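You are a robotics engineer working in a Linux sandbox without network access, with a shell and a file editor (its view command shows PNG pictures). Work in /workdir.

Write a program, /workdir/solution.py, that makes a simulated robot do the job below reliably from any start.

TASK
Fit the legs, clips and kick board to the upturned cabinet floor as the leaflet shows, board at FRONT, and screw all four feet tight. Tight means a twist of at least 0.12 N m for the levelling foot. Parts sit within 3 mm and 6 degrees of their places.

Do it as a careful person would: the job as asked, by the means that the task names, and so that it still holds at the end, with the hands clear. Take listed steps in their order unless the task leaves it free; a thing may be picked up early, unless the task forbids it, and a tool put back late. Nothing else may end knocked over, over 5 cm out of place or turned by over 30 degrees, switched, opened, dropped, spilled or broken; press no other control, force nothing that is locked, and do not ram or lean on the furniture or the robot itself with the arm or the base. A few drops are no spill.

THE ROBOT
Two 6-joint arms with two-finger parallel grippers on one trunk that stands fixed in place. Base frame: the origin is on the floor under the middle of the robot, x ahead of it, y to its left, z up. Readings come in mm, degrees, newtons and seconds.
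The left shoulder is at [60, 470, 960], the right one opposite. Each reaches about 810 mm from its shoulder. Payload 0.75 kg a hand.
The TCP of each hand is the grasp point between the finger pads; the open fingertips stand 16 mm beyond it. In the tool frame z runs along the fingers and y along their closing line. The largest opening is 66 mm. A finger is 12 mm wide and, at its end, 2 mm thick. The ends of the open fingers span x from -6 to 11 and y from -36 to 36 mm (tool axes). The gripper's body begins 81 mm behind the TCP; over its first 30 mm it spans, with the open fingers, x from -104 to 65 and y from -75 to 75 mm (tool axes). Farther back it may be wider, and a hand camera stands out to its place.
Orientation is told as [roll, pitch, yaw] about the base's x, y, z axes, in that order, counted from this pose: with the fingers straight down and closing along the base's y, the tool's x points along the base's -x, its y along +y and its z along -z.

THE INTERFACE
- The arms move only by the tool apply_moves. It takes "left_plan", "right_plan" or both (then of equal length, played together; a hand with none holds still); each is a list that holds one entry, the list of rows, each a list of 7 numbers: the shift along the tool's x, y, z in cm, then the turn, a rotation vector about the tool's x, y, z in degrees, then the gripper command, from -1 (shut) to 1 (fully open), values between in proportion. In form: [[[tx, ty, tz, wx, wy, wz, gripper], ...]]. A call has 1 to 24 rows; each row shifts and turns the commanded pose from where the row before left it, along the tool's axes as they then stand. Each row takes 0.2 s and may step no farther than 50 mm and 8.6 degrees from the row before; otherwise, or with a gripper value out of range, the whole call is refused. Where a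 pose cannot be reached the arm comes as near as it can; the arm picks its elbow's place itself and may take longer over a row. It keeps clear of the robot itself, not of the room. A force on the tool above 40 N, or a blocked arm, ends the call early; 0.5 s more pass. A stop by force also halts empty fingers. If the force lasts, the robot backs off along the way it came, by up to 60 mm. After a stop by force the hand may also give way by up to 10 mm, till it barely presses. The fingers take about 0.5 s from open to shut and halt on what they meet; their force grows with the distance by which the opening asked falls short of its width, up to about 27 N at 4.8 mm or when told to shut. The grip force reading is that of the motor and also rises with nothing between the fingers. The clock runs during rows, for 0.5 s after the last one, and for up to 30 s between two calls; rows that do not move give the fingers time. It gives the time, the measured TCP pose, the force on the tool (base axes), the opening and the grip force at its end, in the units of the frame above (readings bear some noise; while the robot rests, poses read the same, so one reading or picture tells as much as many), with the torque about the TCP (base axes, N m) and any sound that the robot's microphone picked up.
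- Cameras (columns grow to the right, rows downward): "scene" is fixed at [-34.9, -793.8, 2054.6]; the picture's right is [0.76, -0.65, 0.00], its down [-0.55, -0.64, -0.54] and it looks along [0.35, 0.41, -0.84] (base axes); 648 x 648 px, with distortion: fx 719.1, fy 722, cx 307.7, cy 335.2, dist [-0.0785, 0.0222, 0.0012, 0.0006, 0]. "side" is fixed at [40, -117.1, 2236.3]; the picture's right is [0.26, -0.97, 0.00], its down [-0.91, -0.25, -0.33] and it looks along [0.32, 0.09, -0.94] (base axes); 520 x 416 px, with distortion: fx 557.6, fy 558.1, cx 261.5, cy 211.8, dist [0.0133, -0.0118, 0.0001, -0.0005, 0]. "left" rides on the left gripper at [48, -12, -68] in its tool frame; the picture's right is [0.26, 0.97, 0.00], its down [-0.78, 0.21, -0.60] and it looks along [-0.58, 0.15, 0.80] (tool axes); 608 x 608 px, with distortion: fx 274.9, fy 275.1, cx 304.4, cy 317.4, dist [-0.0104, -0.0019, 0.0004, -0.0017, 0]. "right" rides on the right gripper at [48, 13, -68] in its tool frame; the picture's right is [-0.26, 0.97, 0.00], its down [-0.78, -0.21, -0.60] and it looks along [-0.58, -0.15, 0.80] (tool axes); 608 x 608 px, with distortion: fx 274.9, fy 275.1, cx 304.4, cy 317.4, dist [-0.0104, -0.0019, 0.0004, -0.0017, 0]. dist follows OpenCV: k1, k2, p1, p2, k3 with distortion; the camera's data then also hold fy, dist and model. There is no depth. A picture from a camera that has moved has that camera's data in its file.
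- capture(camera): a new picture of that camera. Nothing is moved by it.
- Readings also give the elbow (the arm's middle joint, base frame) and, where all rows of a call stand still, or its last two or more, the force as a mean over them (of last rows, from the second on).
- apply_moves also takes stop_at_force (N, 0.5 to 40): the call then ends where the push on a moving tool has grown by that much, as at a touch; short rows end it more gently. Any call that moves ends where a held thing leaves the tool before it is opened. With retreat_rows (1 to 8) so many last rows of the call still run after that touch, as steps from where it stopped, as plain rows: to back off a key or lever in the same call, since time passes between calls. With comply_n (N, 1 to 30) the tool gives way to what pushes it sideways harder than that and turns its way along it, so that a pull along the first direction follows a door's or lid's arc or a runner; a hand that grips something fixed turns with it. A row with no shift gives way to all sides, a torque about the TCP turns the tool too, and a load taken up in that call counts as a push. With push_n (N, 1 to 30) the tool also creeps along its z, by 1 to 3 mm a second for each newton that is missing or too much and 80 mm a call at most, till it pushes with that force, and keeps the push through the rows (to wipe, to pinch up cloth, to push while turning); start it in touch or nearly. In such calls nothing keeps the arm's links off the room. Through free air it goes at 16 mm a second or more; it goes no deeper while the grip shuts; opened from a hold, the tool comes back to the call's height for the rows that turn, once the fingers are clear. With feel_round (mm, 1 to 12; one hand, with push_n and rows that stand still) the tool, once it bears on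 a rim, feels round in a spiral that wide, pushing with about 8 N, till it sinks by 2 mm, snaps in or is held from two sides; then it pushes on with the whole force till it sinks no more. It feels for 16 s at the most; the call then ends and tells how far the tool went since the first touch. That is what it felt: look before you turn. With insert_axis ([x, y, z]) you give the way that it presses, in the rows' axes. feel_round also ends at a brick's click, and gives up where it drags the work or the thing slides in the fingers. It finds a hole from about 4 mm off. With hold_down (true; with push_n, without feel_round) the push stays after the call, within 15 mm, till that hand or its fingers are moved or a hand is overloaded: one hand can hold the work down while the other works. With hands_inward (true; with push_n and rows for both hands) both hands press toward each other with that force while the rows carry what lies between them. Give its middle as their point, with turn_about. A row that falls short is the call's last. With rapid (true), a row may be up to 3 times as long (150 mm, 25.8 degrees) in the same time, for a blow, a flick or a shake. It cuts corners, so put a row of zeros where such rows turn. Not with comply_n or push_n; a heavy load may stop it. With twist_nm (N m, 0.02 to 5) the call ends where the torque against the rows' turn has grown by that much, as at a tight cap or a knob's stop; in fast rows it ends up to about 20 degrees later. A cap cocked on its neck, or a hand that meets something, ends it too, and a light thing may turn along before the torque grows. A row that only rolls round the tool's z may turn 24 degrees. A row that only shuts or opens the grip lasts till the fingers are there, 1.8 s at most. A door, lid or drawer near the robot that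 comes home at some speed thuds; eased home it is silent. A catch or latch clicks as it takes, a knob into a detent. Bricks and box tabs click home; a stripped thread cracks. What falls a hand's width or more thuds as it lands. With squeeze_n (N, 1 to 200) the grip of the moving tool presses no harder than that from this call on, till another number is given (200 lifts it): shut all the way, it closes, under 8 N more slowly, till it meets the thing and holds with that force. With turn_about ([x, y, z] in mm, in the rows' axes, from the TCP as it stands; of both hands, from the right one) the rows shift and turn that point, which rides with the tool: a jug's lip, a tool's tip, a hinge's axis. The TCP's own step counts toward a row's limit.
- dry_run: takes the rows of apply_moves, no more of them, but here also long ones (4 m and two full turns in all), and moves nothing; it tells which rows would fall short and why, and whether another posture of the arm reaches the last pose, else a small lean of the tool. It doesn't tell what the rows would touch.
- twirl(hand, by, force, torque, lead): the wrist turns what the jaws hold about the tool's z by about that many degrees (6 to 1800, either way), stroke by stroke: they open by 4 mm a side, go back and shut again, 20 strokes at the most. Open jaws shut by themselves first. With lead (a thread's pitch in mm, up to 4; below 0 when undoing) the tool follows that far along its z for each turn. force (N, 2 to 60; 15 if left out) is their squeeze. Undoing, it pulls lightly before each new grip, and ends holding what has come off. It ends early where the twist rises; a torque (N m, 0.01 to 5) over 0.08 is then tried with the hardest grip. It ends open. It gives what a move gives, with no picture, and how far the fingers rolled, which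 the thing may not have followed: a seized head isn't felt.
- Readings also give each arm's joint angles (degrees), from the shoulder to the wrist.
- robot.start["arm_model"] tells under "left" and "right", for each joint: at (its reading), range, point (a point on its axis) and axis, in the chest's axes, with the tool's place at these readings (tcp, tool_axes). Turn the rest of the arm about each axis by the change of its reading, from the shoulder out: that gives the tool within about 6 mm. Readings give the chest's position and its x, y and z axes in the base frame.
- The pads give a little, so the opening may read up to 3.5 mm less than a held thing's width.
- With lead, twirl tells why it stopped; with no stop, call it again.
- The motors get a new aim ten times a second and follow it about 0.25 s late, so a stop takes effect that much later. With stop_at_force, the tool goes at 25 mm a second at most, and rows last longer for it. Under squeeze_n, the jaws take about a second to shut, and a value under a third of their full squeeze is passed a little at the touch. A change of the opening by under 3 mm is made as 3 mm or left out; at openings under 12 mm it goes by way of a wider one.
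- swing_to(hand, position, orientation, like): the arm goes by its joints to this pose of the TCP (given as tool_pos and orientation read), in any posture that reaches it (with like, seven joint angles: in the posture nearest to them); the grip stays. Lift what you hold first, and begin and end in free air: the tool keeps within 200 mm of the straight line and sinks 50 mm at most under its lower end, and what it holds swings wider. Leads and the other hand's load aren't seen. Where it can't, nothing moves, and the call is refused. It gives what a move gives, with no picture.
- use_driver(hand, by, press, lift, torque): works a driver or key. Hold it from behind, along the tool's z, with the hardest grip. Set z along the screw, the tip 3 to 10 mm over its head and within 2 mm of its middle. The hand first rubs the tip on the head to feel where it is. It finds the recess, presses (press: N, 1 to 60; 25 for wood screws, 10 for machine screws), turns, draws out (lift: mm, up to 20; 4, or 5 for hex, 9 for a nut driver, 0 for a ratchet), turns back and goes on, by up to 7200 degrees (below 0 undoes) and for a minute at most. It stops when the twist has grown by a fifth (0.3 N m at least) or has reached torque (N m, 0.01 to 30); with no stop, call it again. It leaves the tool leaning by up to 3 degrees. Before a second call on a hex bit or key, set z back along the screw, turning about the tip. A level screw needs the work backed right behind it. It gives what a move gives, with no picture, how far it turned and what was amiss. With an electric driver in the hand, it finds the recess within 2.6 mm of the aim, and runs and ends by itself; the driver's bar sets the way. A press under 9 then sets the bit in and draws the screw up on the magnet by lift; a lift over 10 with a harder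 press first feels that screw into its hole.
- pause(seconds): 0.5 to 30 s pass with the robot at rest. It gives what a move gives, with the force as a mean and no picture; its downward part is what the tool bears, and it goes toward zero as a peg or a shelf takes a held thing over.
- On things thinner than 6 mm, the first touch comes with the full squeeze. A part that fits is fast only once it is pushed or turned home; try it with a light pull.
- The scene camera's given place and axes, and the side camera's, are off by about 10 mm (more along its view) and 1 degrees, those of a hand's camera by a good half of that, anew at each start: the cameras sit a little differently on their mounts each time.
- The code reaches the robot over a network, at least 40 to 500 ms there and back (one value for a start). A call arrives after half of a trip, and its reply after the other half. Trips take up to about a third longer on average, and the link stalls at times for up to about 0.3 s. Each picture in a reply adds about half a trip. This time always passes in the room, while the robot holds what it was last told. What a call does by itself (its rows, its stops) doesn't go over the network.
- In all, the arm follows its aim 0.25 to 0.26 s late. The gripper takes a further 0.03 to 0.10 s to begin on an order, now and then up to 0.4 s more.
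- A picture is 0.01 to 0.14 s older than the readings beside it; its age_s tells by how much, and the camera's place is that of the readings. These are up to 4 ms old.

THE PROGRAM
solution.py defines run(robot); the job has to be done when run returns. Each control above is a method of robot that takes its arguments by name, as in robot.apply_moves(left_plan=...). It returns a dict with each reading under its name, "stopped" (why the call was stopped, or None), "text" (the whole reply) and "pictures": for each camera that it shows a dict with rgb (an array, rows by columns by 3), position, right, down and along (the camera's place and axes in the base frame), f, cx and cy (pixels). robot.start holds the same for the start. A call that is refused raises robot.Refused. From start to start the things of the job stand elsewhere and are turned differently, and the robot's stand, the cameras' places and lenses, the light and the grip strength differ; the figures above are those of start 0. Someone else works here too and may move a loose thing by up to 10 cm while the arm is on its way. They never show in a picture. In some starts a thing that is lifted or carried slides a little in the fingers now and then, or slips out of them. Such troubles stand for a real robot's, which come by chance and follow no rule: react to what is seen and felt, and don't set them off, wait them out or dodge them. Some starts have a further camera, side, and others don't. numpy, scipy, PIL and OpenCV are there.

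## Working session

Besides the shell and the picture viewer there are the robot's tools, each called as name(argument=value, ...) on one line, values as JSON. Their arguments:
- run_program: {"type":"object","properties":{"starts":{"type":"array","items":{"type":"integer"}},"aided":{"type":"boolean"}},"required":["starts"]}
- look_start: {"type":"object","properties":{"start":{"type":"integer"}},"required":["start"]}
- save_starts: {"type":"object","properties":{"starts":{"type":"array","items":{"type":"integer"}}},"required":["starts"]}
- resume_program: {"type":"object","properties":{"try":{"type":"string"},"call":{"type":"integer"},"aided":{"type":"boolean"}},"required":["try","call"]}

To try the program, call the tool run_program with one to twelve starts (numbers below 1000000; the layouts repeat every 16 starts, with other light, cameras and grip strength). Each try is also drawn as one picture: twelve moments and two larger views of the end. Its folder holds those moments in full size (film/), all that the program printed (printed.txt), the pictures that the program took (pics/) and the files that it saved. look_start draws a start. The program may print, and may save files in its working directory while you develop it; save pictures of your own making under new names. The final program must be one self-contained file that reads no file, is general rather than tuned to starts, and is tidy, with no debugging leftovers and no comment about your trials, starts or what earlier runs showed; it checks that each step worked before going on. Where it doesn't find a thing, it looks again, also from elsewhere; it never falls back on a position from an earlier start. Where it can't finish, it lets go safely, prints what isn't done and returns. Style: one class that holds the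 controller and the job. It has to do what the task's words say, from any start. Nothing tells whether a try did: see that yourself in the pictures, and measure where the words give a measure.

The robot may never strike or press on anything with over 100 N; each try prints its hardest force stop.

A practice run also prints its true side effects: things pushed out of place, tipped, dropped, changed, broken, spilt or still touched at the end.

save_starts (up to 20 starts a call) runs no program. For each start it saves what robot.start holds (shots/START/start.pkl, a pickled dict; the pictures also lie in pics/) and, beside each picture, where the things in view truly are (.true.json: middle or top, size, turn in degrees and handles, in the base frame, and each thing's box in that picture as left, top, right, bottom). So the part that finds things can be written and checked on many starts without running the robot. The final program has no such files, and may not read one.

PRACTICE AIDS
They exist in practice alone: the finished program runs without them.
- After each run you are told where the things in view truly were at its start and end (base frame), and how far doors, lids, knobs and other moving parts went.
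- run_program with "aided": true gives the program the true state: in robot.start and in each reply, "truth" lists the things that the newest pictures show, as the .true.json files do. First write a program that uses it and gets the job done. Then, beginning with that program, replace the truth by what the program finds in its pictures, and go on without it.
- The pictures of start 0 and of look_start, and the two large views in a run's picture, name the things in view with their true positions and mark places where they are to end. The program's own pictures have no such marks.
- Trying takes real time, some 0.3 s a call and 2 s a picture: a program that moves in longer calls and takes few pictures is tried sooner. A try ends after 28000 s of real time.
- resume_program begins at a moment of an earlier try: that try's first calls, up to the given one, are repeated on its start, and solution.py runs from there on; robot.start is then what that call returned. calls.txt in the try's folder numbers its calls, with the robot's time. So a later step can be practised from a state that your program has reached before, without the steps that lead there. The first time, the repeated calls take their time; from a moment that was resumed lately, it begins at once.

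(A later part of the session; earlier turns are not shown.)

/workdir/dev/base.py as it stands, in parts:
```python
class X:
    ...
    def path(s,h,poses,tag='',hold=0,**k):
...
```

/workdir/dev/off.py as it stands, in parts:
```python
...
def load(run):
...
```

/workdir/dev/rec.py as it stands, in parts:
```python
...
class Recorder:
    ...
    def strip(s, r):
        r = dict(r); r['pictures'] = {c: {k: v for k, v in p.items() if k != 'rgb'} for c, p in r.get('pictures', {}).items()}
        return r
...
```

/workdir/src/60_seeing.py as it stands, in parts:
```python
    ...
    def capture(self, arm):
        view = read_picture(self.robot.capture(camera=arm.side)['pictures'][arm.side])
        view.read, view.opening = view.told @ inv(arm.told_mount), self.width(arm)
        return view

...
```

```bash
cd /workdir && ls runs/038_start2001/pics | grep png | tail -26 | tr '\n' ' '; cat mont.py | head -40
```

```text
218_left.png 221_left.png 235_left.png 237_left.png 241_left.png 245_left.png 247_left.png 249_left.png 251_left.png 256_left.png 268_right.png 272_left.png 276_left.png 281_left.png 283_left.png 285_left.png 287_left.png 290_left.png 292_left.png 294_left.png 296_left.png 298_left.png 303_left.png 305_left.png 307_left.png 309_left.png import cv2,numpy as np,sys
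def gam(im,g=0.6): return (255*(im/255.)**g).astype(np.uint8)
def mont(ims,cols,path,scale=1):
    h=max(i.shape[0] for i in ims); w=max(i.shape[1] for i in ims)
    ims=[cv2.copyMakeBorder(i,0,h-i.shape[0],0,w-i.shape[1],0) for i in ims]
    while len(ims)%cols: ims.append(np.zeros_like(ims[0]))
    m=np.vstack([np.hstack(ims[i:i+cols]) for i in range(0,len(ims),cols)])
    if scale!=1: m=cv2.resize(m,None,fx=scale,fy=scale,interpolation=cv2.INTER_CUBIC if scale>1 else cv2.INTER_AREA)
    cv2.imwrite(path,m)
def plot(x,y,c=None,title='',W=260,H=220,line=False):
    x=np.asarray(x,float);y=np.asarray(y,float)
    im=np.full((H,W,3),255,np.uint8); x0,x1,y0,y1=np.nanmin(x),np.nanmax(x),np.nanmin(y),np.nanmax(y)
    X=lambda v:int(40+(v-x0)/(x1-x0+1e-9)*(W-50)); Y=lambda v:int(H-20-(v-y0)/(y1-y0+1e-9)*(H-42))
    if x0<0<x1: cv2.line(im,(X(0),20),(X(0),H-20),(200,200,200))
    if y0<0<y1: cv2.line(im,(40,Y(0)),(W-10,Y(0)),(200,200,200))
    cols=[(200,0,0),(0,0,220),(0,150,0),(0,150,200),(150,0,150),(0,0,0)]
    for i in range(len(x)):
        if np.isfinite(x[i]+y[i]):
            cv2.circle(im,(X(x[i]),Y(y[i])),2,cols[int(c[i])%6 if c is not None else 0],-1)
            if line and i: cv2.line(im,(X(x[i-1]),Y(y[i-1])),(X(x[i]),Y(y[i])),(150,150,150))
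    T=lambda s,p:cv2.putText(im,s,p,0,0.38,(0,0,0),1,cv2.LINE_AA)
    T(title,(40,12));T(f'{x0:.3g}',(35,H-5));T(f'{x1:.3g}',(W-40,H-5));T(f'{y0:.3g}',(0,H-20));T(f'{y1:.3g}',(0,28))
    return im
if __name__=='__main__':
    d=sys.argv[1]; cols=int(sys.argv[2]); sc=float(sys.argv[3])
    import glob
    ims=[]
    for n in sys.argv[4:]:
        f=glob.glob(f'{d}/pics/{n}*.png')[0]
        im=gam(cv2.imread(f)); cv2.putText(im,n,(5,20),0,0.6,(0,255,255),2); ims.append(im)
    mont(ims,cols,'v/a.png',sc)
```

```bash
cd /workdir && python3 mont.py runs/038_start2001 4 0.75 235 237 241 245 247 249 251 256 268 272 276 281; cat runs/038_start2001/pics/256_left.json
```

```text
{"position": [480.2, 50.8, 938.7], "right": [-0.9803, -0.1844, 0.0712], "down": [-0.13, 0.8725, 0.471], "along": [-0.149, 0.4525, -0.8793], "f": 274.9, "cx": 304.4, "cy": 317.4, "fy": 275.1, "dist": [-0.0104, -0.0019, 0.0004, -0.0017, 0], "model": "radial", "age_s": 0.029}
```

View /workdir/v/a.png

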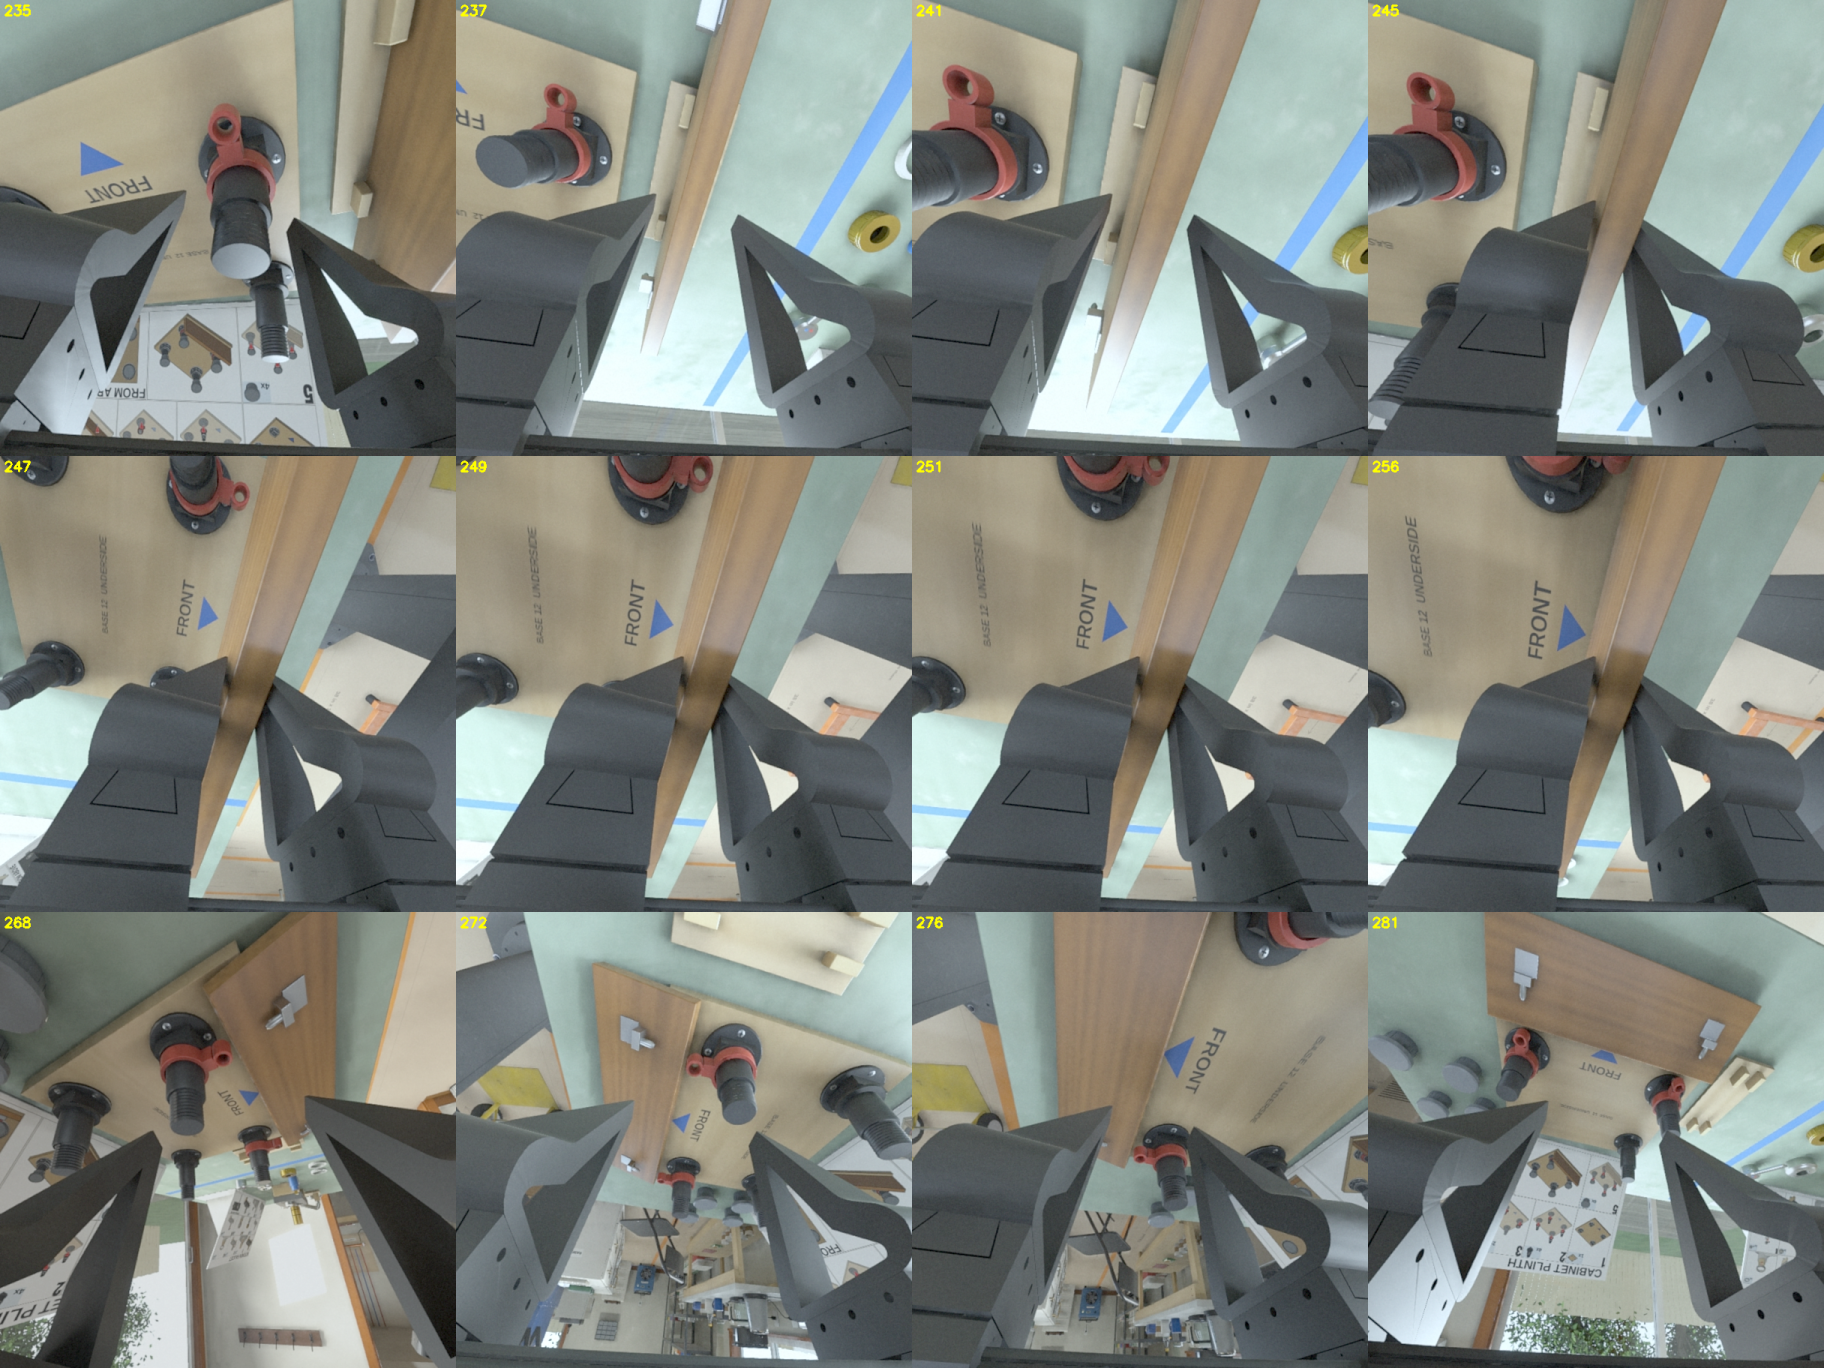

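```bash
cd /workdir && cat > solution.py <<'EOF'
import json
def run(robot):
    s = robot.start
    print({k: v for k, v in s.items() if k.startswith('left') and 'allow' not in k}, s.get('stopped'))
    seen = {}
    for cam in ('left', 'scene'):
        r = robot.capture(camera=cam)
        for t in r.get('truth') or []:
            seen[t['name'], tuple(t['centre'])] = t
    for t in seen.values():
        if any(w in t['name'] for w in ('kick', 'panel')):
            print({k: v for k, v in t.items() if k not in ('box', 'size')})
EOF
```

```text
(no output)
```

resume_program(try="038_start2001", call=218, aided=true)

```text
start 2001: the program ran to its end; ended at 499 s after 2 calls; force stops 0; side effects: plinth board is still touched; picture: runs/039_start2001/film.png
truly, at the start (base frame, mm): cabinet floor panel middle [577.0, 83.0, 769.0], turned -91.0 degrees; cabinet leg middle [384.0, -78.0, 793.0], turned -64.0 degrees; cabinet leg middle [376.0, -183.0, 793.0], turned -107.0 degrees; cabinet leg middle [491.0, -125.0, 793.0], turned -78.0 degrees; cabinet leg middle [478.0, -217.0, 793.0], turned -98.0 degrees; kick board clip middle [427.0, 428.0, 757.0], turned -63.0 degrees; kick board clip middle [619.0, 372.0, 757.0], turned -78.0 degrees; oak kick board middle [520.0, 282.0, 804.0], turned -179.0 degrees; levelling foot middle [590.0, -122.0, 768.0], turned -86.0 degrees; levelling foot middle [575.0, -215.0, 768.0], turned -91.0 degrees; levelling foot middle [674.0, -110.0, 768.0], turned -85.0 degrees; levelling foot middle [685.0, -197.0, 768.0], turned -91.0 degrees; board rest middle [520.0, 289.0, 763.0], turned -179.0 degrees
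truly, at the end (base frame, mm): cabinet floor panel middle [578.0, 83.0, 769.0], turned -91.0 degrees; cabinet leg middle [667.0, 186.0, 815.0], turned -1.0 degrees; cabinet leg middle [664.0, -24.0, 815.0], turned -91.0 degrees; cabinet leg middle [521.0, 188.0, 815.0], turned -1.0 degrees; cabinet leg middle [518.0, -22.0, 815.0], turned -91.0 degrees; kick board clip middle [510.0, 188.0, 799.0], turned -90.0 degrees; kick board clip middle [507.0, -21.0, 799.0], turned -96.0 degrees; oak kick board middle [474.0, 86.0, 832.0], turned -92.0 degrees; levelling foot middle [590.0, -122.0, 768.0], turned -86.0 degrees; levelling foot middle [575.0, -215.0, 768.0], turned -91.0 degrees; levelling foot middle [674.0, -110.0, 768.0], turned -85.0 degrees; levelling foot middle [685.0, -197.0, 768.0], turned -91.0 degrees; board rest middle [520.0, 289.0, 763.0], turned -179.0 degrees; plinth leaflet middle [841.0, 18.0, 883.0], turned -94.0 degrees
{'left_tool_pos': [467.4, 87.4, 865.1], 'left_orientation': [1.9, 9.1, 86.2], 'left_force': [-13.6, 10.6, -7.1], 'left_ft_torque': [-0.22, -0.29, 0.03], 'left_width': 15.6, 'left_grasp_force': 32.0, 'left_joint angles': [40.2, 44.5, 0.0, 58.9, 8.9, 72.8, 123.8], 'left_elbow': [252.9, 306.9, 1132.0]} None
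{'name': 'cabinet floor panel', 'centre': [578.0, 83.0, 769.0], 'yaw': -91.0, 'tilt': 0, 'foot_top_z': [750.0, 788.0]}
{'name': 'kick board clip', 'centre': [510.0, 188.0, 799.0], 'yaw': -90.0, 'tilt': 0, 'foot_top_z': [792.0, 806.0]}
{'name': 'kick board clip', 'centre': [507.0, -21.0, 799.0], 'yaw': -96.0, 'tilt': 0, 'foot_top_z': [792.0, 806.0]}
{'name': 'oak kick board', 'centre': [474.0, 86.0, 832.0], 'yaw': -92.0, 'tilt': 2, 'foot_top_z': [780.0, 884.0]}
```

resume_program(try="038_start2001", call=223, aided=true)

```text
start 2001: the program ran to its end; ended at 511 s after 2 calls; force stops 0; side effects: plinth board is still touched; picture: runs/040_start2001/film.png
truly, at the start (base frame, mm): cabinet floor panel middle [577.0, 83.0, 769.0], turned -91.0 degrees; cabinet leg middle [384.0, -78.0, 793.0], turned -64.0 degrees; cabinet leg middle [376.0, -183.0, 793.0], turned -107.0 degrees; cabinet leg middle [491.0, -125.0, 793.0], turned -78.0 degrees; cabinet leg middle [478.0, -217.0, 793.0], turned -98.0 degrees; kick board clip middle [427.0, 428.0, 757.0], turned -63.0 degrees; kick board clip middle [619.0, 372.0, 757.0], turned -78.0 degrees; oak kick board middle [520.0, 282.0, 804.0], turned -179.0 degrees; levelling foot middle [590.0, -122.0, 768.0], turned -86.0 degrees; levelling foot middle [575.0, -215.0, 768.0], turned -91.0 degrees; levelling foot middle [674.0, -110.0, 768.0], turned -85.0 degrees; levelling foot middle [685.0, -197.0, 768.0], turned -91.0 degrees; board rest middle [520.0, 289.0, 763.0], turned -179.0 degrees
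truly, at the end (base frame, mm): cabinet floor panel middle [578.0, 83.0, 769.0], turned -91.0 degrees; cabinet leg middle [667.0, 186.0, 815.0], turned -1.0 degrees; cabinet leg middle [664.0, -24.0, 815.0], turned -91.0 degrees; cabinet leg middle [518.0, 188.0, 816.0], turned -1.0 degrees; cabinet leg middle [518.0, -22.0, 815.0], turned -91.0 degrees; kick board clip middle [508.0, 187.0, 800.0], turned -86.0 degrees; kick board clip middle [506.0, -21.0, 799.0], turned -96.0 degrees; oak kick board middle [473.0, 85.0, 819.0], turned -91.0 degrees; levelling foot middle [590.0, -122.0, 768.0], turned -86.0 degrees; levelling foot middle [575.0, -215.0, 768.0], turned -91.0 degrees; levelling foot middle [674.0, -110.0, 768.0], turned -85.0 degrees; levelling foot middle [685.0, -197.0, 768.0], turned -91.0 degrees; board rest middle [520.0, 289.0, 763.0], turned -179.0 degrees; plinth leaflet middle [841.0, 18.0, 883.0], turned -94.0 degrees
{'left_tool_pos': [466.8, 86.3, 852.2], 'left_orientation': [1.6, 9.5, 86.7], 'left_force': [12.0, -12.7, 24.3], 'left_mean force': [7.31, -8.05, 22.62], 'left_ft_torque': [0.24, 0.07, 0.06], 'left_width': 15.6, 'left_grasp_force': 31.9, 'left_joint angles': [40.3, 45.0, 0.0, 60.6, 9.2, 70.1, 124.0], 'left_elbow': [254.0, 305.9, 1130.0]} None
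{'name': 'cabinet floor panel', 'centre': [578.0, 83.0, 769.0], 'yaw': -91.0, 'tilt': 0, 'foot_top_z': [750.0, 788.0]}
{'name': 'kick board clip', 'centre': [508.0, 187.0, 800.0], 'yaw': -86.0, 'tilt': 10, 'foot_top_z': [787.0, 813.0]}
{'name': 'kick board clip', 'centre': [506.0, -21.0, 799.0], 'yaw': -96.0, 'tilt': 0, 'foot_top_z': [792.0, 806.0]}
{'name': 'oak kick board', 'centre': [473.0, 85.0, 819.0], 'yaw': -91.0, 'tilt': 2, 'foot_top_z': [768.0, 870.0]}
```

```bash
cd /workdir && python3 - <<'EOF'
import glob,os,json
fs=sorted(glob.glob('runs/038_start2008/pics/*.png'),key=lambda f:int(os.path.basename(f).split('_')[0]))
caps=[l.split()[:2] for l in open('runs/038_start2008/calls.txt') if 'capture' in l]
fs=fs[-len(caps):]
for f,c in list(zip(fs,caps))[95:150]:
    j=json.load(open(f[:-4]+'.json')); print(c,os.path.basename(f),j['position'],end=' | ')
print(); print([l.strip() for l in open('runs/038_start2008/calls.txt') if 'swing' in l][:12])
EOF
```

```text
['383', '946.5'] 432_right.png [317.2, -60.0, 954.6] | ['385', '949.9'] 434_right.png [318.6, -59.5, 854.0] | ['394', '967.5'] 444_right.png [321.2, -56.0, 865.1] | ['398', '982.9'] 448_left.png [319.0, -28.4, 839.3] | ['403', '1000.2'] 453_right.png [320.5, -104.9, 1055.8] | ['406', '1020.0'] 457_left.png [303.4, 58.3, 840.8] | ['409', '1025.4'] 460_left.png [304.9, 59.3, 806.2] | ['415', '1036.5'] 466_left.png [305.1, 57.7, 814.6] | ['417', '1042.7'] 468_left.png [583.4, 149.1, 930.7] | ['419', '1054.1'] 470_left.png [582.6, 148.9, 915.9] | ['427', '1076.2'] 479_left.png [581.5, 148.3, 920.7] | ['429', '1085.8'] 481_left.png [573.7, 101.1, 912.9] | ['432', '1090.6'] 484_left.png [573.6, 100.5, 885.4] | ['436', '1103.5'] 488_left.png [573.9, 101.2, 882.3] | ['443', '1122.8'] 495_left.png [574.5, 100.1, 882.5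] | ['447', '1134.2'] 500_left.png [574.4, 99.2, 880.8] | ['453', '1152.2'] 506_left.png [574.1, 100.3, 883.1] | ['457', '1165.3'] 510_left.png [575.2, 100.0, 884.2] | ['463', '1183.6'] 516_left.png [574.7, 100.0, 880.5] | ['467', '1196.7'] 521_left.png [573.6, 100.1, 878.6] | ['471', '1209.8'] 525_left.png [574.8, 99.9, 881.9] | ['477', '1227.4'] 531_left.png [574.3, 100.5, 881.0] | ['482', '1243.1'] 536_left.png [573.7, 99.9, 878.3] | ['486', '1256.6'] 540_left.png [575.0, 100.2, 879.3] | ['491', '1271.1'] 546_left.png [574.9, 98.5, 882.7] | ['498', '1289.8'] 553_left.png [573.6, 101.8, 876.0] | ['504', '1308.1'] 559_left.png [574.3, 100.0, 878.5] | ['508', '1321.3'] 563_left.png [573.3, 99.7, 875.0] | ['512', '1335.2'] 568_left.png [573.5, 100.4, 875.4] | ['516', '1348.0'] 572_left.png [573.5, 99.2, 875.8] | ['520', '1363.2'] 576_left.png [575.3, 100.0, 877.6] | ['526', '1377.4'] 582_left.png [574.5, 102.4, 877.1] | ['533', '1393.5'] 589_left.png [573.0, 100.3, 872.3] | ['537', '1407.4'] 594_right.png [585.5, -247.4, 854.4] | ['543', '1421.5'] 600_right.png [590.5, -248.2, 822.1] | ['551', '1437.2'] 608_right.png [592.2, -248.8, 829.9] | ['553', '1445.4'] 610_right.png [563.9, -145.2, 943.7] | ['555', '1449.3'] 612_right.png [564.0, -144.9, 932.6] | ['567', '1474.2'] 624_right.png [567.6, -144.8, 944.1] | ['569', '1479.3'] 627_right.png [598.2, -183.3, 924.2] | ['575', '1491.7'] 633_right.png [599.7, -184.9, 900.3] | ['581', '1511.9'] 639_right.png [599.2, -185.1, 891.2] | ['587', '1532.3'] 645_right.png [600.0, -184.3, 892.0] | ['591', '1546.2'] 649_right.png [600.7, -184.8, 891.5] | ['597', '1564.3'] 656_right.png [599.8, -184.3, 889.4] | ['602', '1582.2'] 661_right.png [599.9, -183.8, 892.3] | ['606', '1597.5'] 665_right.png [600.1, -184.3, 890.1] | ['610', '1612.4']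 669_right.png [600.5, -185.3, 888.4] | ['614', '1625.3'] 673_right.png [601.3, -184.9, 892.7] | ['619', '1640.6'] 678_right.png [599.9, -184.9, 887.2] | ['625', '1658.2'] 685_right.png [600.6, -185.0, 885.8] | ['633', '1681.1'] 693_right.png [600.8, -184.6, 886.6] | ['637', '1694.5'] 697_right.png [601.1, -184.8, 889.6] | ['642', '1711.0'] 702_right.png [599.4, -184.6, 882.4] | ['648', '1730.6'] 708_right.png [605.8, -186.6, 888.2] | 
['1 1.0 s swing_to', '2 2.1 s swing_to', '265 622.9 s swing_to', '351 839.1 s swing_to', '524 1373.5 s swing_to', '531 1390.1 s swing_to', '646 1726.0 s swing_to', '654 1745.2 s swing_to', '810 2217.4 s swing_to', '816 2230.3 s swing_to']
```

```bash
cd /workdir && python3 - <<'EOF'
import glob,os,json
fs=sorted(glob.glob('runs/038_start2008/pics/*.png'),key=lambda f:int(os.path.basename(f).split('_')[0]))
caps=[l.split()[:2] for l in open('runs/038_start2008/calls.txt') if 'capture' in l]
fs=fs[-len(caps):]
for f,c in list(zip(fs,caps))[79:96]:
    j=json.load(open(f[:-4]+'.json')); print(c,os.path.basename(f),j['position'],end=' | ')
EOF
sed -n 340,362p runs/038_start2008/calls.txt | tr '\n' ';'
```

```text
['319', '768.8'] 364_right.png [522.8, -310.5, 839.0] | ['325', '780.0'] 371_right.png [522.9, -311.7, 848.2] | ['327', '785.4'] 373_right.png [314.0, -90.8, 954.6] | ['329', '788.9'] 375_right.png [315.9, -89.1, 854.8] | ['336', '801.3'] 382_right.png [314.4, -89.8, 864.8] | ['340', '816.4'] 386_left.png [323.0, -36.1, 846.8] | ['343', '821.8'] 390_left.png [323.4, -34.9, 810.4] | ['349', '833.4'] 396_left.png [323.1, -36.3, 822.2] | ['355', '847.4'] 402_left.png [348.0, 69.0, 1028.7] | ['358', '858.4'] 405_right.png [340.3, -76.1, 1026.5] | ['361', '872.7'] 409_left.png [429.2, 104.4, 1059.3] | ['365', '887.0'] 413_right.png [431.0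, -103.6, 1059.4] | ['368', '906.5'] 416_right.png [669.4, -242.6, 867.2] | ['370', '914.8'] 419_right.png [521.9, -219.1, 874.5] | ['373', '922.8'] 422_right.png [521.0, -218.9, 839.0] | ['381', '940.6'] 430_right.png [525.7, -218.7, 848.5] | ['383', '946.5'] 432_right.png [317.2, -60.0, 954.6] | 340 816.4 s capture;341 819.6 s apply_moves;342 821.4 s apply_moves;343 821.8 s capture;344 824.6 s apply_moves;345 827.0 s apply_moves;346 829.2 s apply_moves;347 831.0 s apply_moves;348 832.9 s apply_moves;349 833.4 s capture;350 837.9 s apply_moves;351 839.1 s swing_to;352 841.7 s apply_moves;353 843.3 s apply_moves;354 847.0 s apply_moves;355 847.4 s capture;356 853.7 s apply_moves;357 857.9 s apply_moves;358 858.4 s capture;359 866.5 s apply_moves;360 872.3 s apply_moves;361 872.7 s capture;362 879.6 s apply_moves;
```

```bash
cd /workdir && python3 mont.py runs/038_start2008 3 0.7 386 390 396 402 405 409; cat runs/038_start2008/pics/396_left.json; ls runs/038_start2008/film
```

```text
{"position": [323.1, -36.3, 822.2], "right": [0.3992, 0.9051, -0.1471], "down": [0.3162, 0.0147, 0.9485], "along": [0.8606, -0.4252, -0.2803], "f": 274.9, "cx": 304.4, "cy": 317.4, "fy": 275.1, "dist": [-0.0104, -0.0019, 0.0004, -0.0017, 0], "model": "radial", "age_s": 0.081}00_0s.png
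01_102s.png
02_173s.png
03_352s.png
04_700s.png
05_963s.png
06_1331s.png
07_1644s.png
08_2244s.png
09_3074s.png
10_3410s.png
11_3899s.png
```

View /workdir/v/a.png

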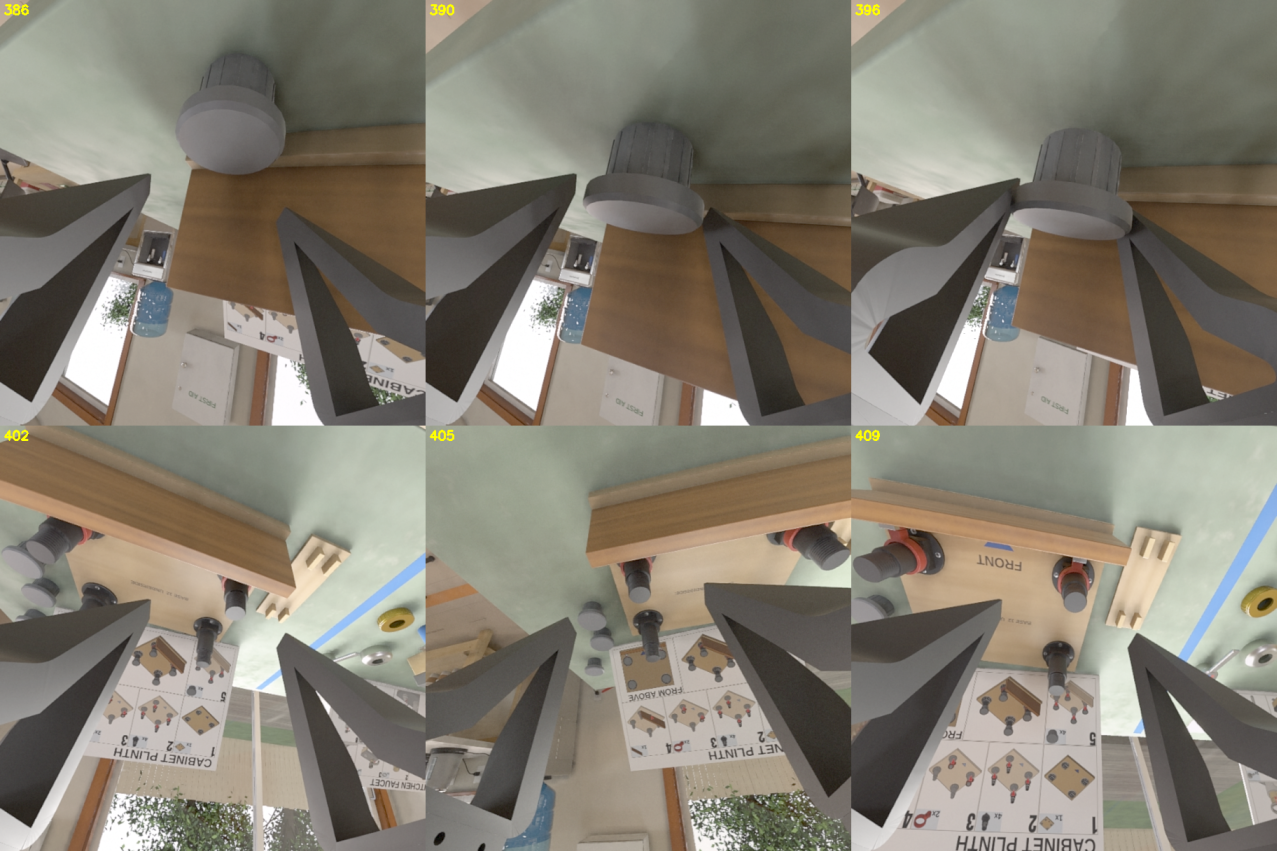

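```bash
cd /workdir && cat > solution.py <<'EOF'
def run(robot):
    s = robot.start
    print({k: v for k, v in s.items() if k.startswith('left') and 'allow' not in k}, s.get('stopped'))
    for _ in range(3):
        seen = {}
        for cam in ('scene',):
            r = robot.capture(camera=cam)
            for t in r.get('truth') or []:
                seen[t['name'], tuple(t['centre'])] = t
        print([(t['centre'], t['tilt']) for t in seen.values() if 'foot' in t['name']])
EOF
```

```text
(no output)
```

resume_program(try="038_start2008", call=350, aided=true)

```text
start 2008: the program ran to its end; ended at 840 s after 3 calls; force stops 1, the hardest at 40 N; side effects: plinth foot1 on the floor; picture: runs/041_start2008/film.png
truly, at the start (base frame, mm): cabinet floor panel middle [559.0, 4.0, 769.0], turned -94.0 degrees; cabinet leg middle [429.0, -200.0, 793.0], turned -93.0 degrees; cabinet leg middle [405.0, -283.0, 793.0], turned -88.0 degrees; cabinet leg middle [500.0, -217.0, 793.0], turned -83.0 degrees; cabinet leg middle [500.0, -320.0, 793.0], turned -94.0 degrees; kick board clip middle [415.0, 302.0, 757.0], turned -76.0 degrees; kick board clip middle [572.0, 323.0, 757.0], turned -120.0 degrees; oak kick board middle [516.0, 209.0, 804.0], turned 177.0 degrees; levelling foot middle [591.0, -204.0, 768.0], turned -101.0 degrees; levelling foot middle [591.0, -297.0, 768.0], turned -97.0 degrees; levelling foot middle [665.0, -215.0, 768.0], turned -90.0 degrees; levelling foot middle [775.0, -283.0, 768.0], turned -117.0 degrees; board rest middle [516.0, 216.0, 763.0], turned 177.0 degrees; bearing ring middle [430.0, 425.0, 754.0], turned -90.0 degrees; cartridge nut middle [520.0, 425.0, 759.0], turned -90.0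 degrees
truly, at the end (base frame, mm): cabinet floor panel middle [559.0, 4.0, 769.0], turned -94.0 degrees; cabinet leg middle [494.0, -97.0, 815.0], turned -94.0 degrees; cabinet leg middle [640.0, -107.0, 815.0], turned -94.0 degrees; cabinet leg middle [509.0, 113.0, 815.0], turned -94.0 degrees; cabinet leg middle [654.0, 102.0, 815.0], turned -94.0 degrees; kick board clip middle [497.0, 113.0, 799.0], turned -94.0 degrees; kick board clip middle [482.0, -96.0, 799.0], turned -93.0 degrees; oak kick board middle [455.0, 12.0, 814.0], turned -94.0 degrees; levelling foot middle [591.0, -204.0, 768.0], turned -101.0 degrees; levelling foot middle [106.0, 299.0, 23.0], turned -44.0 degrees; levelling foot middle [665.0, -215.0, 768.0], turned -90.0 degrees; levelling foot middle [775.0, -283.0, 768.0], turned -117.0 degrees; board rest middle [516.0, 217.0, 763.0], turned 176.0 degrees; plinth leaflet middle [816.0, -11.0, 883.0], turned -89.0 degrees
{'left_tool_pos': [491.1, -26.7, 926.2], 'left_orientation': [-0.2, -35.4, -35.2], 'left_force': [3.9, -6.2, 0.9], 'left_ft_torque': [0.26, 0.23, 0.07], 'left_width': 0.0, 'left_grasp_force': 16.3, 'left_joint angles': [51.9, 43.5, 0.0, 55.6, -12.8, 47.4, 22.4], 'left_elbow': [214.0, 273.8, 1136.1]} stopped in row 11 (left hand): the held thing left the tool; the commanded pose is now the measured one
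[([591.0, -204.0, 768.0], 0), ([179.0, 259.0, 27.0], 85), ([665.0, -215.0, 768.0], 0), ([775.0, -283.0, 768.0], 0)]
[([591.0, -204.0, 768.0], 0), ([137.0, 280.0, 23.0], 75), ([665.0, -215.0, 768.0], 0), ([775.0, -283.0, 768.0], 0)]
[([591.0, -204.0, 768.0], 0), ([113.0, 293.0, 23.0], 75), ([665.0, -215.0, 768.0], 0), ([775.0, -283.0, 768.0], 0)]
```

```bash
cd /workdir && cat src/40_state*; grep -n "def calibrate_mount" -A42 src/30*
```

```text
# ---------------------------------------------------------------- the controller and the job

class Setback(Exception):
    """A step that didn't work out."""


# Spread of an arm's errors: shift of its base, offsets of its joints, their flex under gravity,
# a fixed twist of the tool, and a twist that changes from place to place.
LOCAL_SPREAD = np.array([1.0, 1.0, 1.0, 0.25, 0.25, 0.25])
ARM_SPREAD = np.r_[3, 3, 3, 1, 1.2, 1.5, 2, 2, 2, 0.7, 0.7, 1.5, 2, 2, 2, 1, 1, 1, LOCAL_SPREAD]

# How far one picture is trusted: the weight of an edge point, the least error that it leaves in
# a thing's pose, the fewest points that count and the least share of them that must fit.
EDGE_WEIGHT = 1.0
SHAPE_SPREAD = np.array([0.15, 0.15, 0.25, 0.15, 0.15, 0.15])
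FEW_POINTS, POOR_FIT, GOOD_FIT = 20, 0.35, 0.68

# How many things of each kind there are, in the order in which they are looked for.
COUNTS = dict(panel=1, board=1, leg=4, foot=4, clip=2)

# By how much a thing may have moved, along level axes: unnoticed between two looks, when pushed,
# when it came to lean on something, when it sank in the fingers and when it tipped on its pins.
AT_REST, PUSHED = (0.1, 0.1, 0, 0, 0, 0.05), (7, 7, 0, 0, 0, 4)
LEANING, SUNK, TIPPED = (6, 6, 5, 12, 12, 8), (0.1, 0.1, 7, 0.3, 0.3, 0.1), (2.5, 2, 1, 0.5, 3.5, 1.2)

# The same along the tool's axes: unnoticed in the fingers, and when it slid there.
HELD, SLID = (0.1, 0.02, 0.1, 0.05, 0.2, 0.05), (4, 0.2, 4, 0.5, 8, 0.5)

# By how much a round part may have turned about its own axis in the fingers.
SPUN = (0, 0, 0, 0, 0, 3)

# How closely each part keeps to its place once it is in.
SEATED = dict(leg=(0.3, 0.3, 0.1, 0.3, 0.3, 1), clip=(0.6, 0.6, 0.1, 0.3, 0.3, 20),
              board=(3, 5, 0.1, 0.5, 0.1, 3), foot=(0.5, 0.5, 3, 0.5, 0.5, 1000))

# By how much a clip or the board may have moved while other parts were put in.
DISTURBED = dict(clip=(0.5, 0.5, 0.3, 0.5, 0.5, 5), board=(1.5, 1.5, 0.5, 0.3, 0.5, 0.5))

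# Poses from which the left hand, and mirrored the right one, views the table: place, heading, tilt.
SURVEY = [((400, 170, 1020), -30, -5), ((470, 330, 990), -15, 5), ((520, 220, 970), -10, 25),
          ((420, 80, 980), 0, 20)]
SEARCH = SURVEY + [((x, y, 990), -10, 0) for y in (100, 230, 360, 490) for x in (380, 490, 570) if x - y < 450]

# Where a part is tried when it doesn't go in as seen: shifts (mm) and turns (degrees).
RETRIES = [(0, 0, 0), (0, 0, 0), (0, 0, 1), (0, 0, -1), (1, 0, 0), (-1, 0, 0), (0, 1, 0), (0, -1, 0)]

# The squeezes (N) that run a foot down and that tighten it, at which the pads slip before the
# panel turns, and the twist (N m) that tells that it is tight.
RUNNING, TIGHTENING, TIGHT = 8, 11, 0.2

# How many setbacks a step may have.
PATIENCE = 8


class Fitter:
    def __init__(self, robot):
        self.robot, self.reading = robot, robot.start
        self.covariance = np.zeros((0, 0))
        self.things, self.disproved, self.bare = [], [], np.zeros(GRID.shape[:2], np.uint8)
        self.lost_at = self.sought_at = MIDDLE
        self.surveyed = False
        self.arms = [self.new_arm(side) for side in ('left', 'right')]
        self.steps = [Record(kind=kind, name=' '.join(socket + (kind,)), place=seat(kind, socket), thing=None,
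                             done=False, failures=0, tried=[]) for kind, socket in ORDER]

    # ------------------------------------------------------------ what is known

    def new_slots(self, spread):
        start = len(self.covariance)
        self.covariance = np.pad(self.covariance, (0, len(spread)))
        self.covariance[start:, start:] = np.diag(np.square(spread))
        return slice(start, start + len(spread))

    def new_arm(self, side):
        start = self.robot.start
        shoulder = np.add(start['chest position'], start['arm_model'][side]['point'][1])
        mount = inv(self.read_pose(side)) @ read_picture(start['pictures'][side]).told
        return Record(kind='arm', side=side, shoulder=shoulder, slots=self.new_slots(ARM_SPREAD),
                      errors=np.zeros(len(ARM_SPREAD)), q=inverse(shoulder, self.read_pose(side)),
                      told_mount=mount, mount=mount, command=None, opening=FULL_OPENING, held=None,
                      trim=np.zeros(6), outward=np.sign(shoulder[1]), parked=False)

    def new_thing(self, kind, T, spread, parent=None):
        """A thing at pose T on its parent: the room (None), the panel or an arm."""
        thing = Record(kind=kind, slots=self.new_slots(spread), parent=parent, local=T, fitted=False,
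                       share=0.0, points=0, trust=0.0, doubt=0, votes=np.zeros(len(SPINS.get(kind, ()))))
        self.things.append(thing)
        return thing

    def forget(self, thing):
        self.lost_at = self.pose_of(thing)[:2, 3]
        self.things = [other for other in self.things if other is not thing]

    def snapshot(self):
        return (self.covariance.copy(), list(self.things),
                [(body, dict(vars(body))) for body in self.arms + self.things])

    def restore(self, snapshot):
        self.covariance, self.things = snapshot[0].copy(), list(snapshot[1])
        for body, fields in snapshot[2]:
            vars(body).update(fields)

    def knows(self, thing):
        return any(thing is other for other in self.things)

    def all_of(self, kind):
        return [thing for thing in self.things if thing.kind == kind]

    @property
    def panel(self):
        return self.all_of('panel')[0]

    @property
    def board_step(self):
        return next(step for step in self.steps if step.kind == 'board')

    @property
    def clip_steps(self):
        return [step for step in self.steps if step.kind == 'clip']

    def read_pose(self, side):
        axes = Rotation.from_euler('xyz', self.reading[side + '_orientation'], degrees=True)
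        return pose(self.reading[side + '_tool_pos'], axes.as_matrix() @ FINGERS_DOWN)

    def true_tool(self, arm, q, errors=None):
        e = arm.errors if errors is None else errors
        q = q + e[3:9]
        q[[1, 2, 4]] += e[9:12] * levers(arm.shoulder, q, 120)[[1, 2, 4]] / (0.5, 0.3, 0.08)
        return forward(arm.shoulder + e[:3], q) @ twist(e[12:18] + e[18:])

    def joints_for(self, arm, T):
        """The joint readings at which the tool truly has this pose."""
        q = inverse(arm.shoulder, T, REACH)
        for _ in range(3):
            q = inverse(arm.shoulder, T @ inv(self.true_tool(arm, q)) @ forward(arm.shoulder, q), REACH)
        return q

    def pose_of(self, body):
        if body.kind == 'arm':
            return self.true_tool(body, body.q)
        return body.local if body.parent is None else self.pose_of(body.parent) @ body.local

    def errors_of(self, body):
        """The twist of a body in its own frame for each unit of the filter's state."""
        E = np.zeros((6, len(self.covariance)))
        if body.kind == 'arm':
            back = inv(self.pose_of(body))
            E[:, body.slots] = np.transpose([
                untwist(back @ self.true_tool(body, body.q, body.errors + step)) / 0.01
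                for step in 0.01 * np.eye(len(body.errors))])
        else:
            E[:, body.slots] = np.eye(6)
            if body.parent is not None:
                E += adjoint(inv(body.local)) @ self.errors_of(body.parent)
        return E

    def errors_between(self, thing, other):
        """The same for a thing as it is seen from another body, or from the room."""
        if other is None:
            return self.errors_of(thing)
        return (self.errors_of(thing)
                - adjoint(inv(self.pose_of(thing)) @ self.pose_of(other)) @ self.errors_of(other))

    def nudge(self, change):
        for arm in self.arms:
            arm.errors = arm.errors + change[arm.slots]
        for thing in self.things:
            thing.local = thing.local @ twist(change[thing.slots])

    def loosen(self, thing, spread, axes=None):
        """The thing may have moved by about this much, along level axes or the given ones."""
        T = self.pose_of(thing)
        turn = adjoint(inv(T) @ (upright(T[:3, 3], yaw_of(T)) if axes is None else axes))
        self.covariance[thing.slots, thing.slots] += turn @ np.diag(np.square(spread)) @ turn.T

    def sag(self, thing, depth):
        """Takes the thing to have sunk in the fingers by about this much."""
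        thing.local = inv(self.pose_of(thing.parent)) @ raised(self.pose_of(thing), -depth)
        self.loosen(thing, SUNK)
        self.loosen(thing, np.multiply(SLID, depth / 80), self.pose_of(thing.parent))

    def tip(self, board, angle):
        """Takes the board to have tipped in its place by about this angle."""
        board.local = tipped(angle)
        self.loosen(board, TIPPED)

    def pin(self, board):
        """Takes the board to stand on the panel with its pins in the eyes of the clips."""
        self.loosen(board, (4, 4, 2, 2, 2, 1))
        self.lay(board, self.board_step.place, 0.2)
        for step in self.clip_steps:
            point = (PIN, step.place[1, 3], 0)
            self.constrain(board, lambda T, clip: (apply(T, point) - apply(clip, (-EYE, 0, 0)))[:2], (0.6, 0.6),
                           step.thing)

    def reparent(self, thing, parent):
        change = np.eye(len(self.covariance))
        change[thing.slots] = self.errors_between(thing, parent)
        T = self.pose_of(thing)
        thing.parent, thing.local = parent, T if parent is None else inv(self.pose_of(parent)) @ T
        self.covariance = change @ self.covariance @ change.T

    def turn(self, thing, angle):
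        """Takes the thing to be turned about its own axis by about this angle."""
        change, turn = np.eye(len(self.covariance)), upright((0, 0, 0), angle)
        change[thing.slots, thing.slots] = adjoint(inv(turn))
        thing.local, self.covariance = thing.local @ turn, change @ self.covariance @ change.T
        thing.votes = np.roll(thing.votes, -round(angle / SPINS[thing.kind][1]))
        if thing.kind != 'board':
            self.loosen(thing, (0.3, 0.3, 0, 0, 0, 4), self.pose_of(thing))

    def constrain(self, thing, misses, spread, *others):
        """Takes in that these functions of the thing's pose on its parent, and of others' poses, are about zero."""
        poses = [body.local for body in (thing, *others)]
        now = np.array(misses(*poses))
        H = np.zeros((len(now), len(self.covariance)))
        for k, body in enumerate((thing, *others)):
            H[:, body.slots] = np.transpose([(misses(*poses[:k], poses[k] @ twist(step), *poses[k + 1:]) - now) / 0.01
                                             for step in 0.01 * np.eye(6)])
        P = self.covariance
        gain = P @ H.T @ np.linalg.inv(H @ P @ H.T + np.diag(np.square(spread)))
        self.covariance = P - gain @ H @ P
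        self.nudge(-gain @ now)

    def lay(self, thing, T, spread=0.1):
        """Takes in that the thing rests at the height and tilt of this pose on its parent."""
        tilt = 0.002 if stands(T) else 0.03
        self.constrain(thing, lambda U: U[2] - T[2], (tilt, tilt, tilt, spread if stands(T) else 1.0))

    def moved_to(self, arm, read):
        """Takes in a new reading; the farther the arm went, the less of its local error stays."""
        step = untwist(inv(forward(arm.shoulder, arm.q)) @ read)
        kept = np.exp(-np.linalg.norm(step[:3]) / 150 - np.linalg.norm(step[3:]) / 30 - 0.01)
        local = slice(arm.slots.stop - 6, arm.slots.stop)
        arm.q = inverse(arm.shoulder, read)
        arm.errors[-6:] *= kept
        self.covariance[local] *= kept
        self.covariance[:, local] *= kept
        self.covariance[local, local] += (1 - kept ** 2) * np.diag(LOCAL_SPREAD ** 2)

191:def calibrate_mount(views, told_mount):
192-    """The hand camera's true pose on the tool, from the open fingers in its views.
193-
194-    Within their outline the views are dark and of one hue, and darker still in their windows.
195-    """
196-    points, directions, inward = finger_edges(FULL_OPENING)
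197-    pixels, normals = normals_of(views[0], inv(told_mount), points, directions)
198-    into = project(views[0], apply(inv(told_mount), points + 0.1 * inward)) - pixels
199-    normals *= -np.sign((into * normals).sum(1))[:, None]
200-    outline = Record(points=points, normals=normals, weights=np.full(points.shape, 1 / 3),
201-                     inner=np.zeros(len(points), bool))
202-    levels = np.log([view.image + 10 for view in views])
203-    light, varying = levels.mean((0, 3)), np.linalg.norm((levels - levels.mean(3, keepdims=True)).std(0), axis=2)
204-    background = np.log(varying.clip(0.04, 0.1)) + 2 * light.clip(4.4, 4.9)
205-
206-    def score(shifts):
207-        pixels, rim, window = (project(views[0], apply(inv(told_mount), chosen) - shifts[:, None])
208-                               for chosen in (points[::3], window_edges(1.2), window_edges(-1.2)))
209-        return (sum(np.sign(k) * sample(background, pixels + k * normals[::3]).mean(1) for k in (-5, -2, 2, 5))
210-                + 3 * (sample(light, rim) - sample(light, window)).clip(-0.3, 0.3).mean(1))
211-
212-    shifts = np.mgrid[-15:15.1:0.8, -15:15.1:0.8, -28:28.1:1.6].reshape(3, -1).T
213-    error = np.r_[shifts[np.argmax(np.hstack([score(part) for part in np.array_split(shifts, 30)]))], 0, 0, 0]
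214-    prior = 1 / np.array([5, 5, 10, 0.3, 0.3, 0.3]) ** 2
215-    for reach in (5, 4, 3, 3, 2, 2):
216-        found = [edge_rows(view, inv(told_mount @ twist(error)), outline, reach) for view in views]
217-        J = -np.vstack([twist_rows(rows, np.eye(4)) for rows in found])
218-        weight = np.concatenate([rows.weight for rows in found]) / len(views)
219-        miss = np.concatenate([rows.miss for rows in found])
220-        error -= np.linalg.solve(J.T @ (J * weight[:, None]) + np.diag(prior),
221-                                 J.T @ (weight * miss) + prior * error)
222-    return told_mount @ twist(error)
223-
224-
```

```bash
cd /workdir && cat > dev/s21.py <<'EOF'
"""the presses of each board insertion, and what followed"""
import glob,re,sys
import numpy as np
for run in sorted(glob.glob('/workdir/runs/02[3-7]_*')+glob.glob('/workdir/runs/03[367]_*')):
    try: lines=open(run+'/debug.txt').read().split('\n')
    except FileNotFoundError: continue
    on=False
    for l in lines:
        if 'CHECKPOINT held_front_board' in l: on=True; P=[]; n=l.split()[0]
        elif on and '  look' in l and not P is None and 'bo' in l and 'H:' in l: P.append('|')
        elif on and 'pressed' in l:
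            v=[float(x) for x in re.findall(r'-?\d+\.?\d*(?:e-?\d+)?',l.split('pressed')[1])]
            P.append(f'{v[1]:.1f}({v[5]:.0f})')
        elif on and ('offset front board' in l or 'SETBACK' in l):
            v=[float(x) for x in re.findall(r'-?\d+\.?\d*(?:e-?\d+)?',l.split('board')[1])] if 'offset' in l else []
            print(run[14:].replace('start',''),n,re.sub(r'(\| )+','| ',' '.join(P)),'=>',np.round(v[:6],0).astype(int).tolist() if v else l[-40:]); on=False
EOF
python3 dev/s21.py > /tmp/s21.txt; wc -l /tmp/s21.txt; awk '{k=0; for(i=3;i<=NF;i++){ if($i=="=>")break; if($i!="|")last=$i}; print last+0}' /tmp/s21.txt | sort -n | awk '{printf "%s ",$1}'; echo; awk '{n=0; for(i=3;i<=NF;i++){ if($i=="=>")break; if($i!="|"){last=$i;n++}}; if(last+0>1.8||n>3)print}' /tmp/s21.txt | cut -c1-200
```

```text
133 /tmp/s21.txt
-5.2 -1.7 -1.5 -1.4 -1.3 -1.2 -1 -1 -1 -0.9 -0.9 -0.8 -0.8 -0.8 -0.7 -0.7 -0.6 -0.6 -0.6 -0.6 -0.6 -0.5 -0.5 -0.5 -0.5 -0.5 -0.5 -0.5 -0.5 -0.5 -0.4 -0.4 -0.4 -0.4 -0.4 -0.4 -0.4 -0.4 -0.4 -0.4 -0.4 -0.3 -0.3 -0.3 -0.3 -0.3 -0.2 -0.2 -0.2 -0.2 -0.2 -0.2 -0.2 -0.2 -0.1 -0.1 -0.1 -0.1 -0.1 -0.1 -0.1 -0.1 -0.1 -0.1 -0.1 -0.1 -0.1 0 0 0 0 0 0 0 0 0.1 0.1 0.1 0.1 0.1 0.1 0.1 0.1 0.1 0.1 0.1 0.1 0.1 0.1 0.1 0.2 0.2 0.2 0.2 0.2 0.2 0.2 0.2 0.2 0.3 0.3 0.3 0.3 0.3 0.3 0.3 0.3 0.3 0.3 0.3 0.4 0.4 0.4 0.4 0.4 0.5 0.5 0.5 0.5 0.5 0.5 0.5 0.5 0.6 0.6 0.7 0.8 0.9 1 1.1 1.3 1.5 2.7 
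033_1005 [423] | 4.8(-1) -2.2(4) | -1.9(2) -0.0(-4) => [0, -1, 0, 0, 0, 0]
033_1006 [1052] | -6.1(-4) | 5.7(13) 2.1(11) 3.9(14) 2.7(18) => TBACK the front board does not sit right
037_1040 [277] | 4.0(-3) -16.6(0) | -1.8(0) 0.2(-4) => [0, 0, 0, 0, 0, 0]
```

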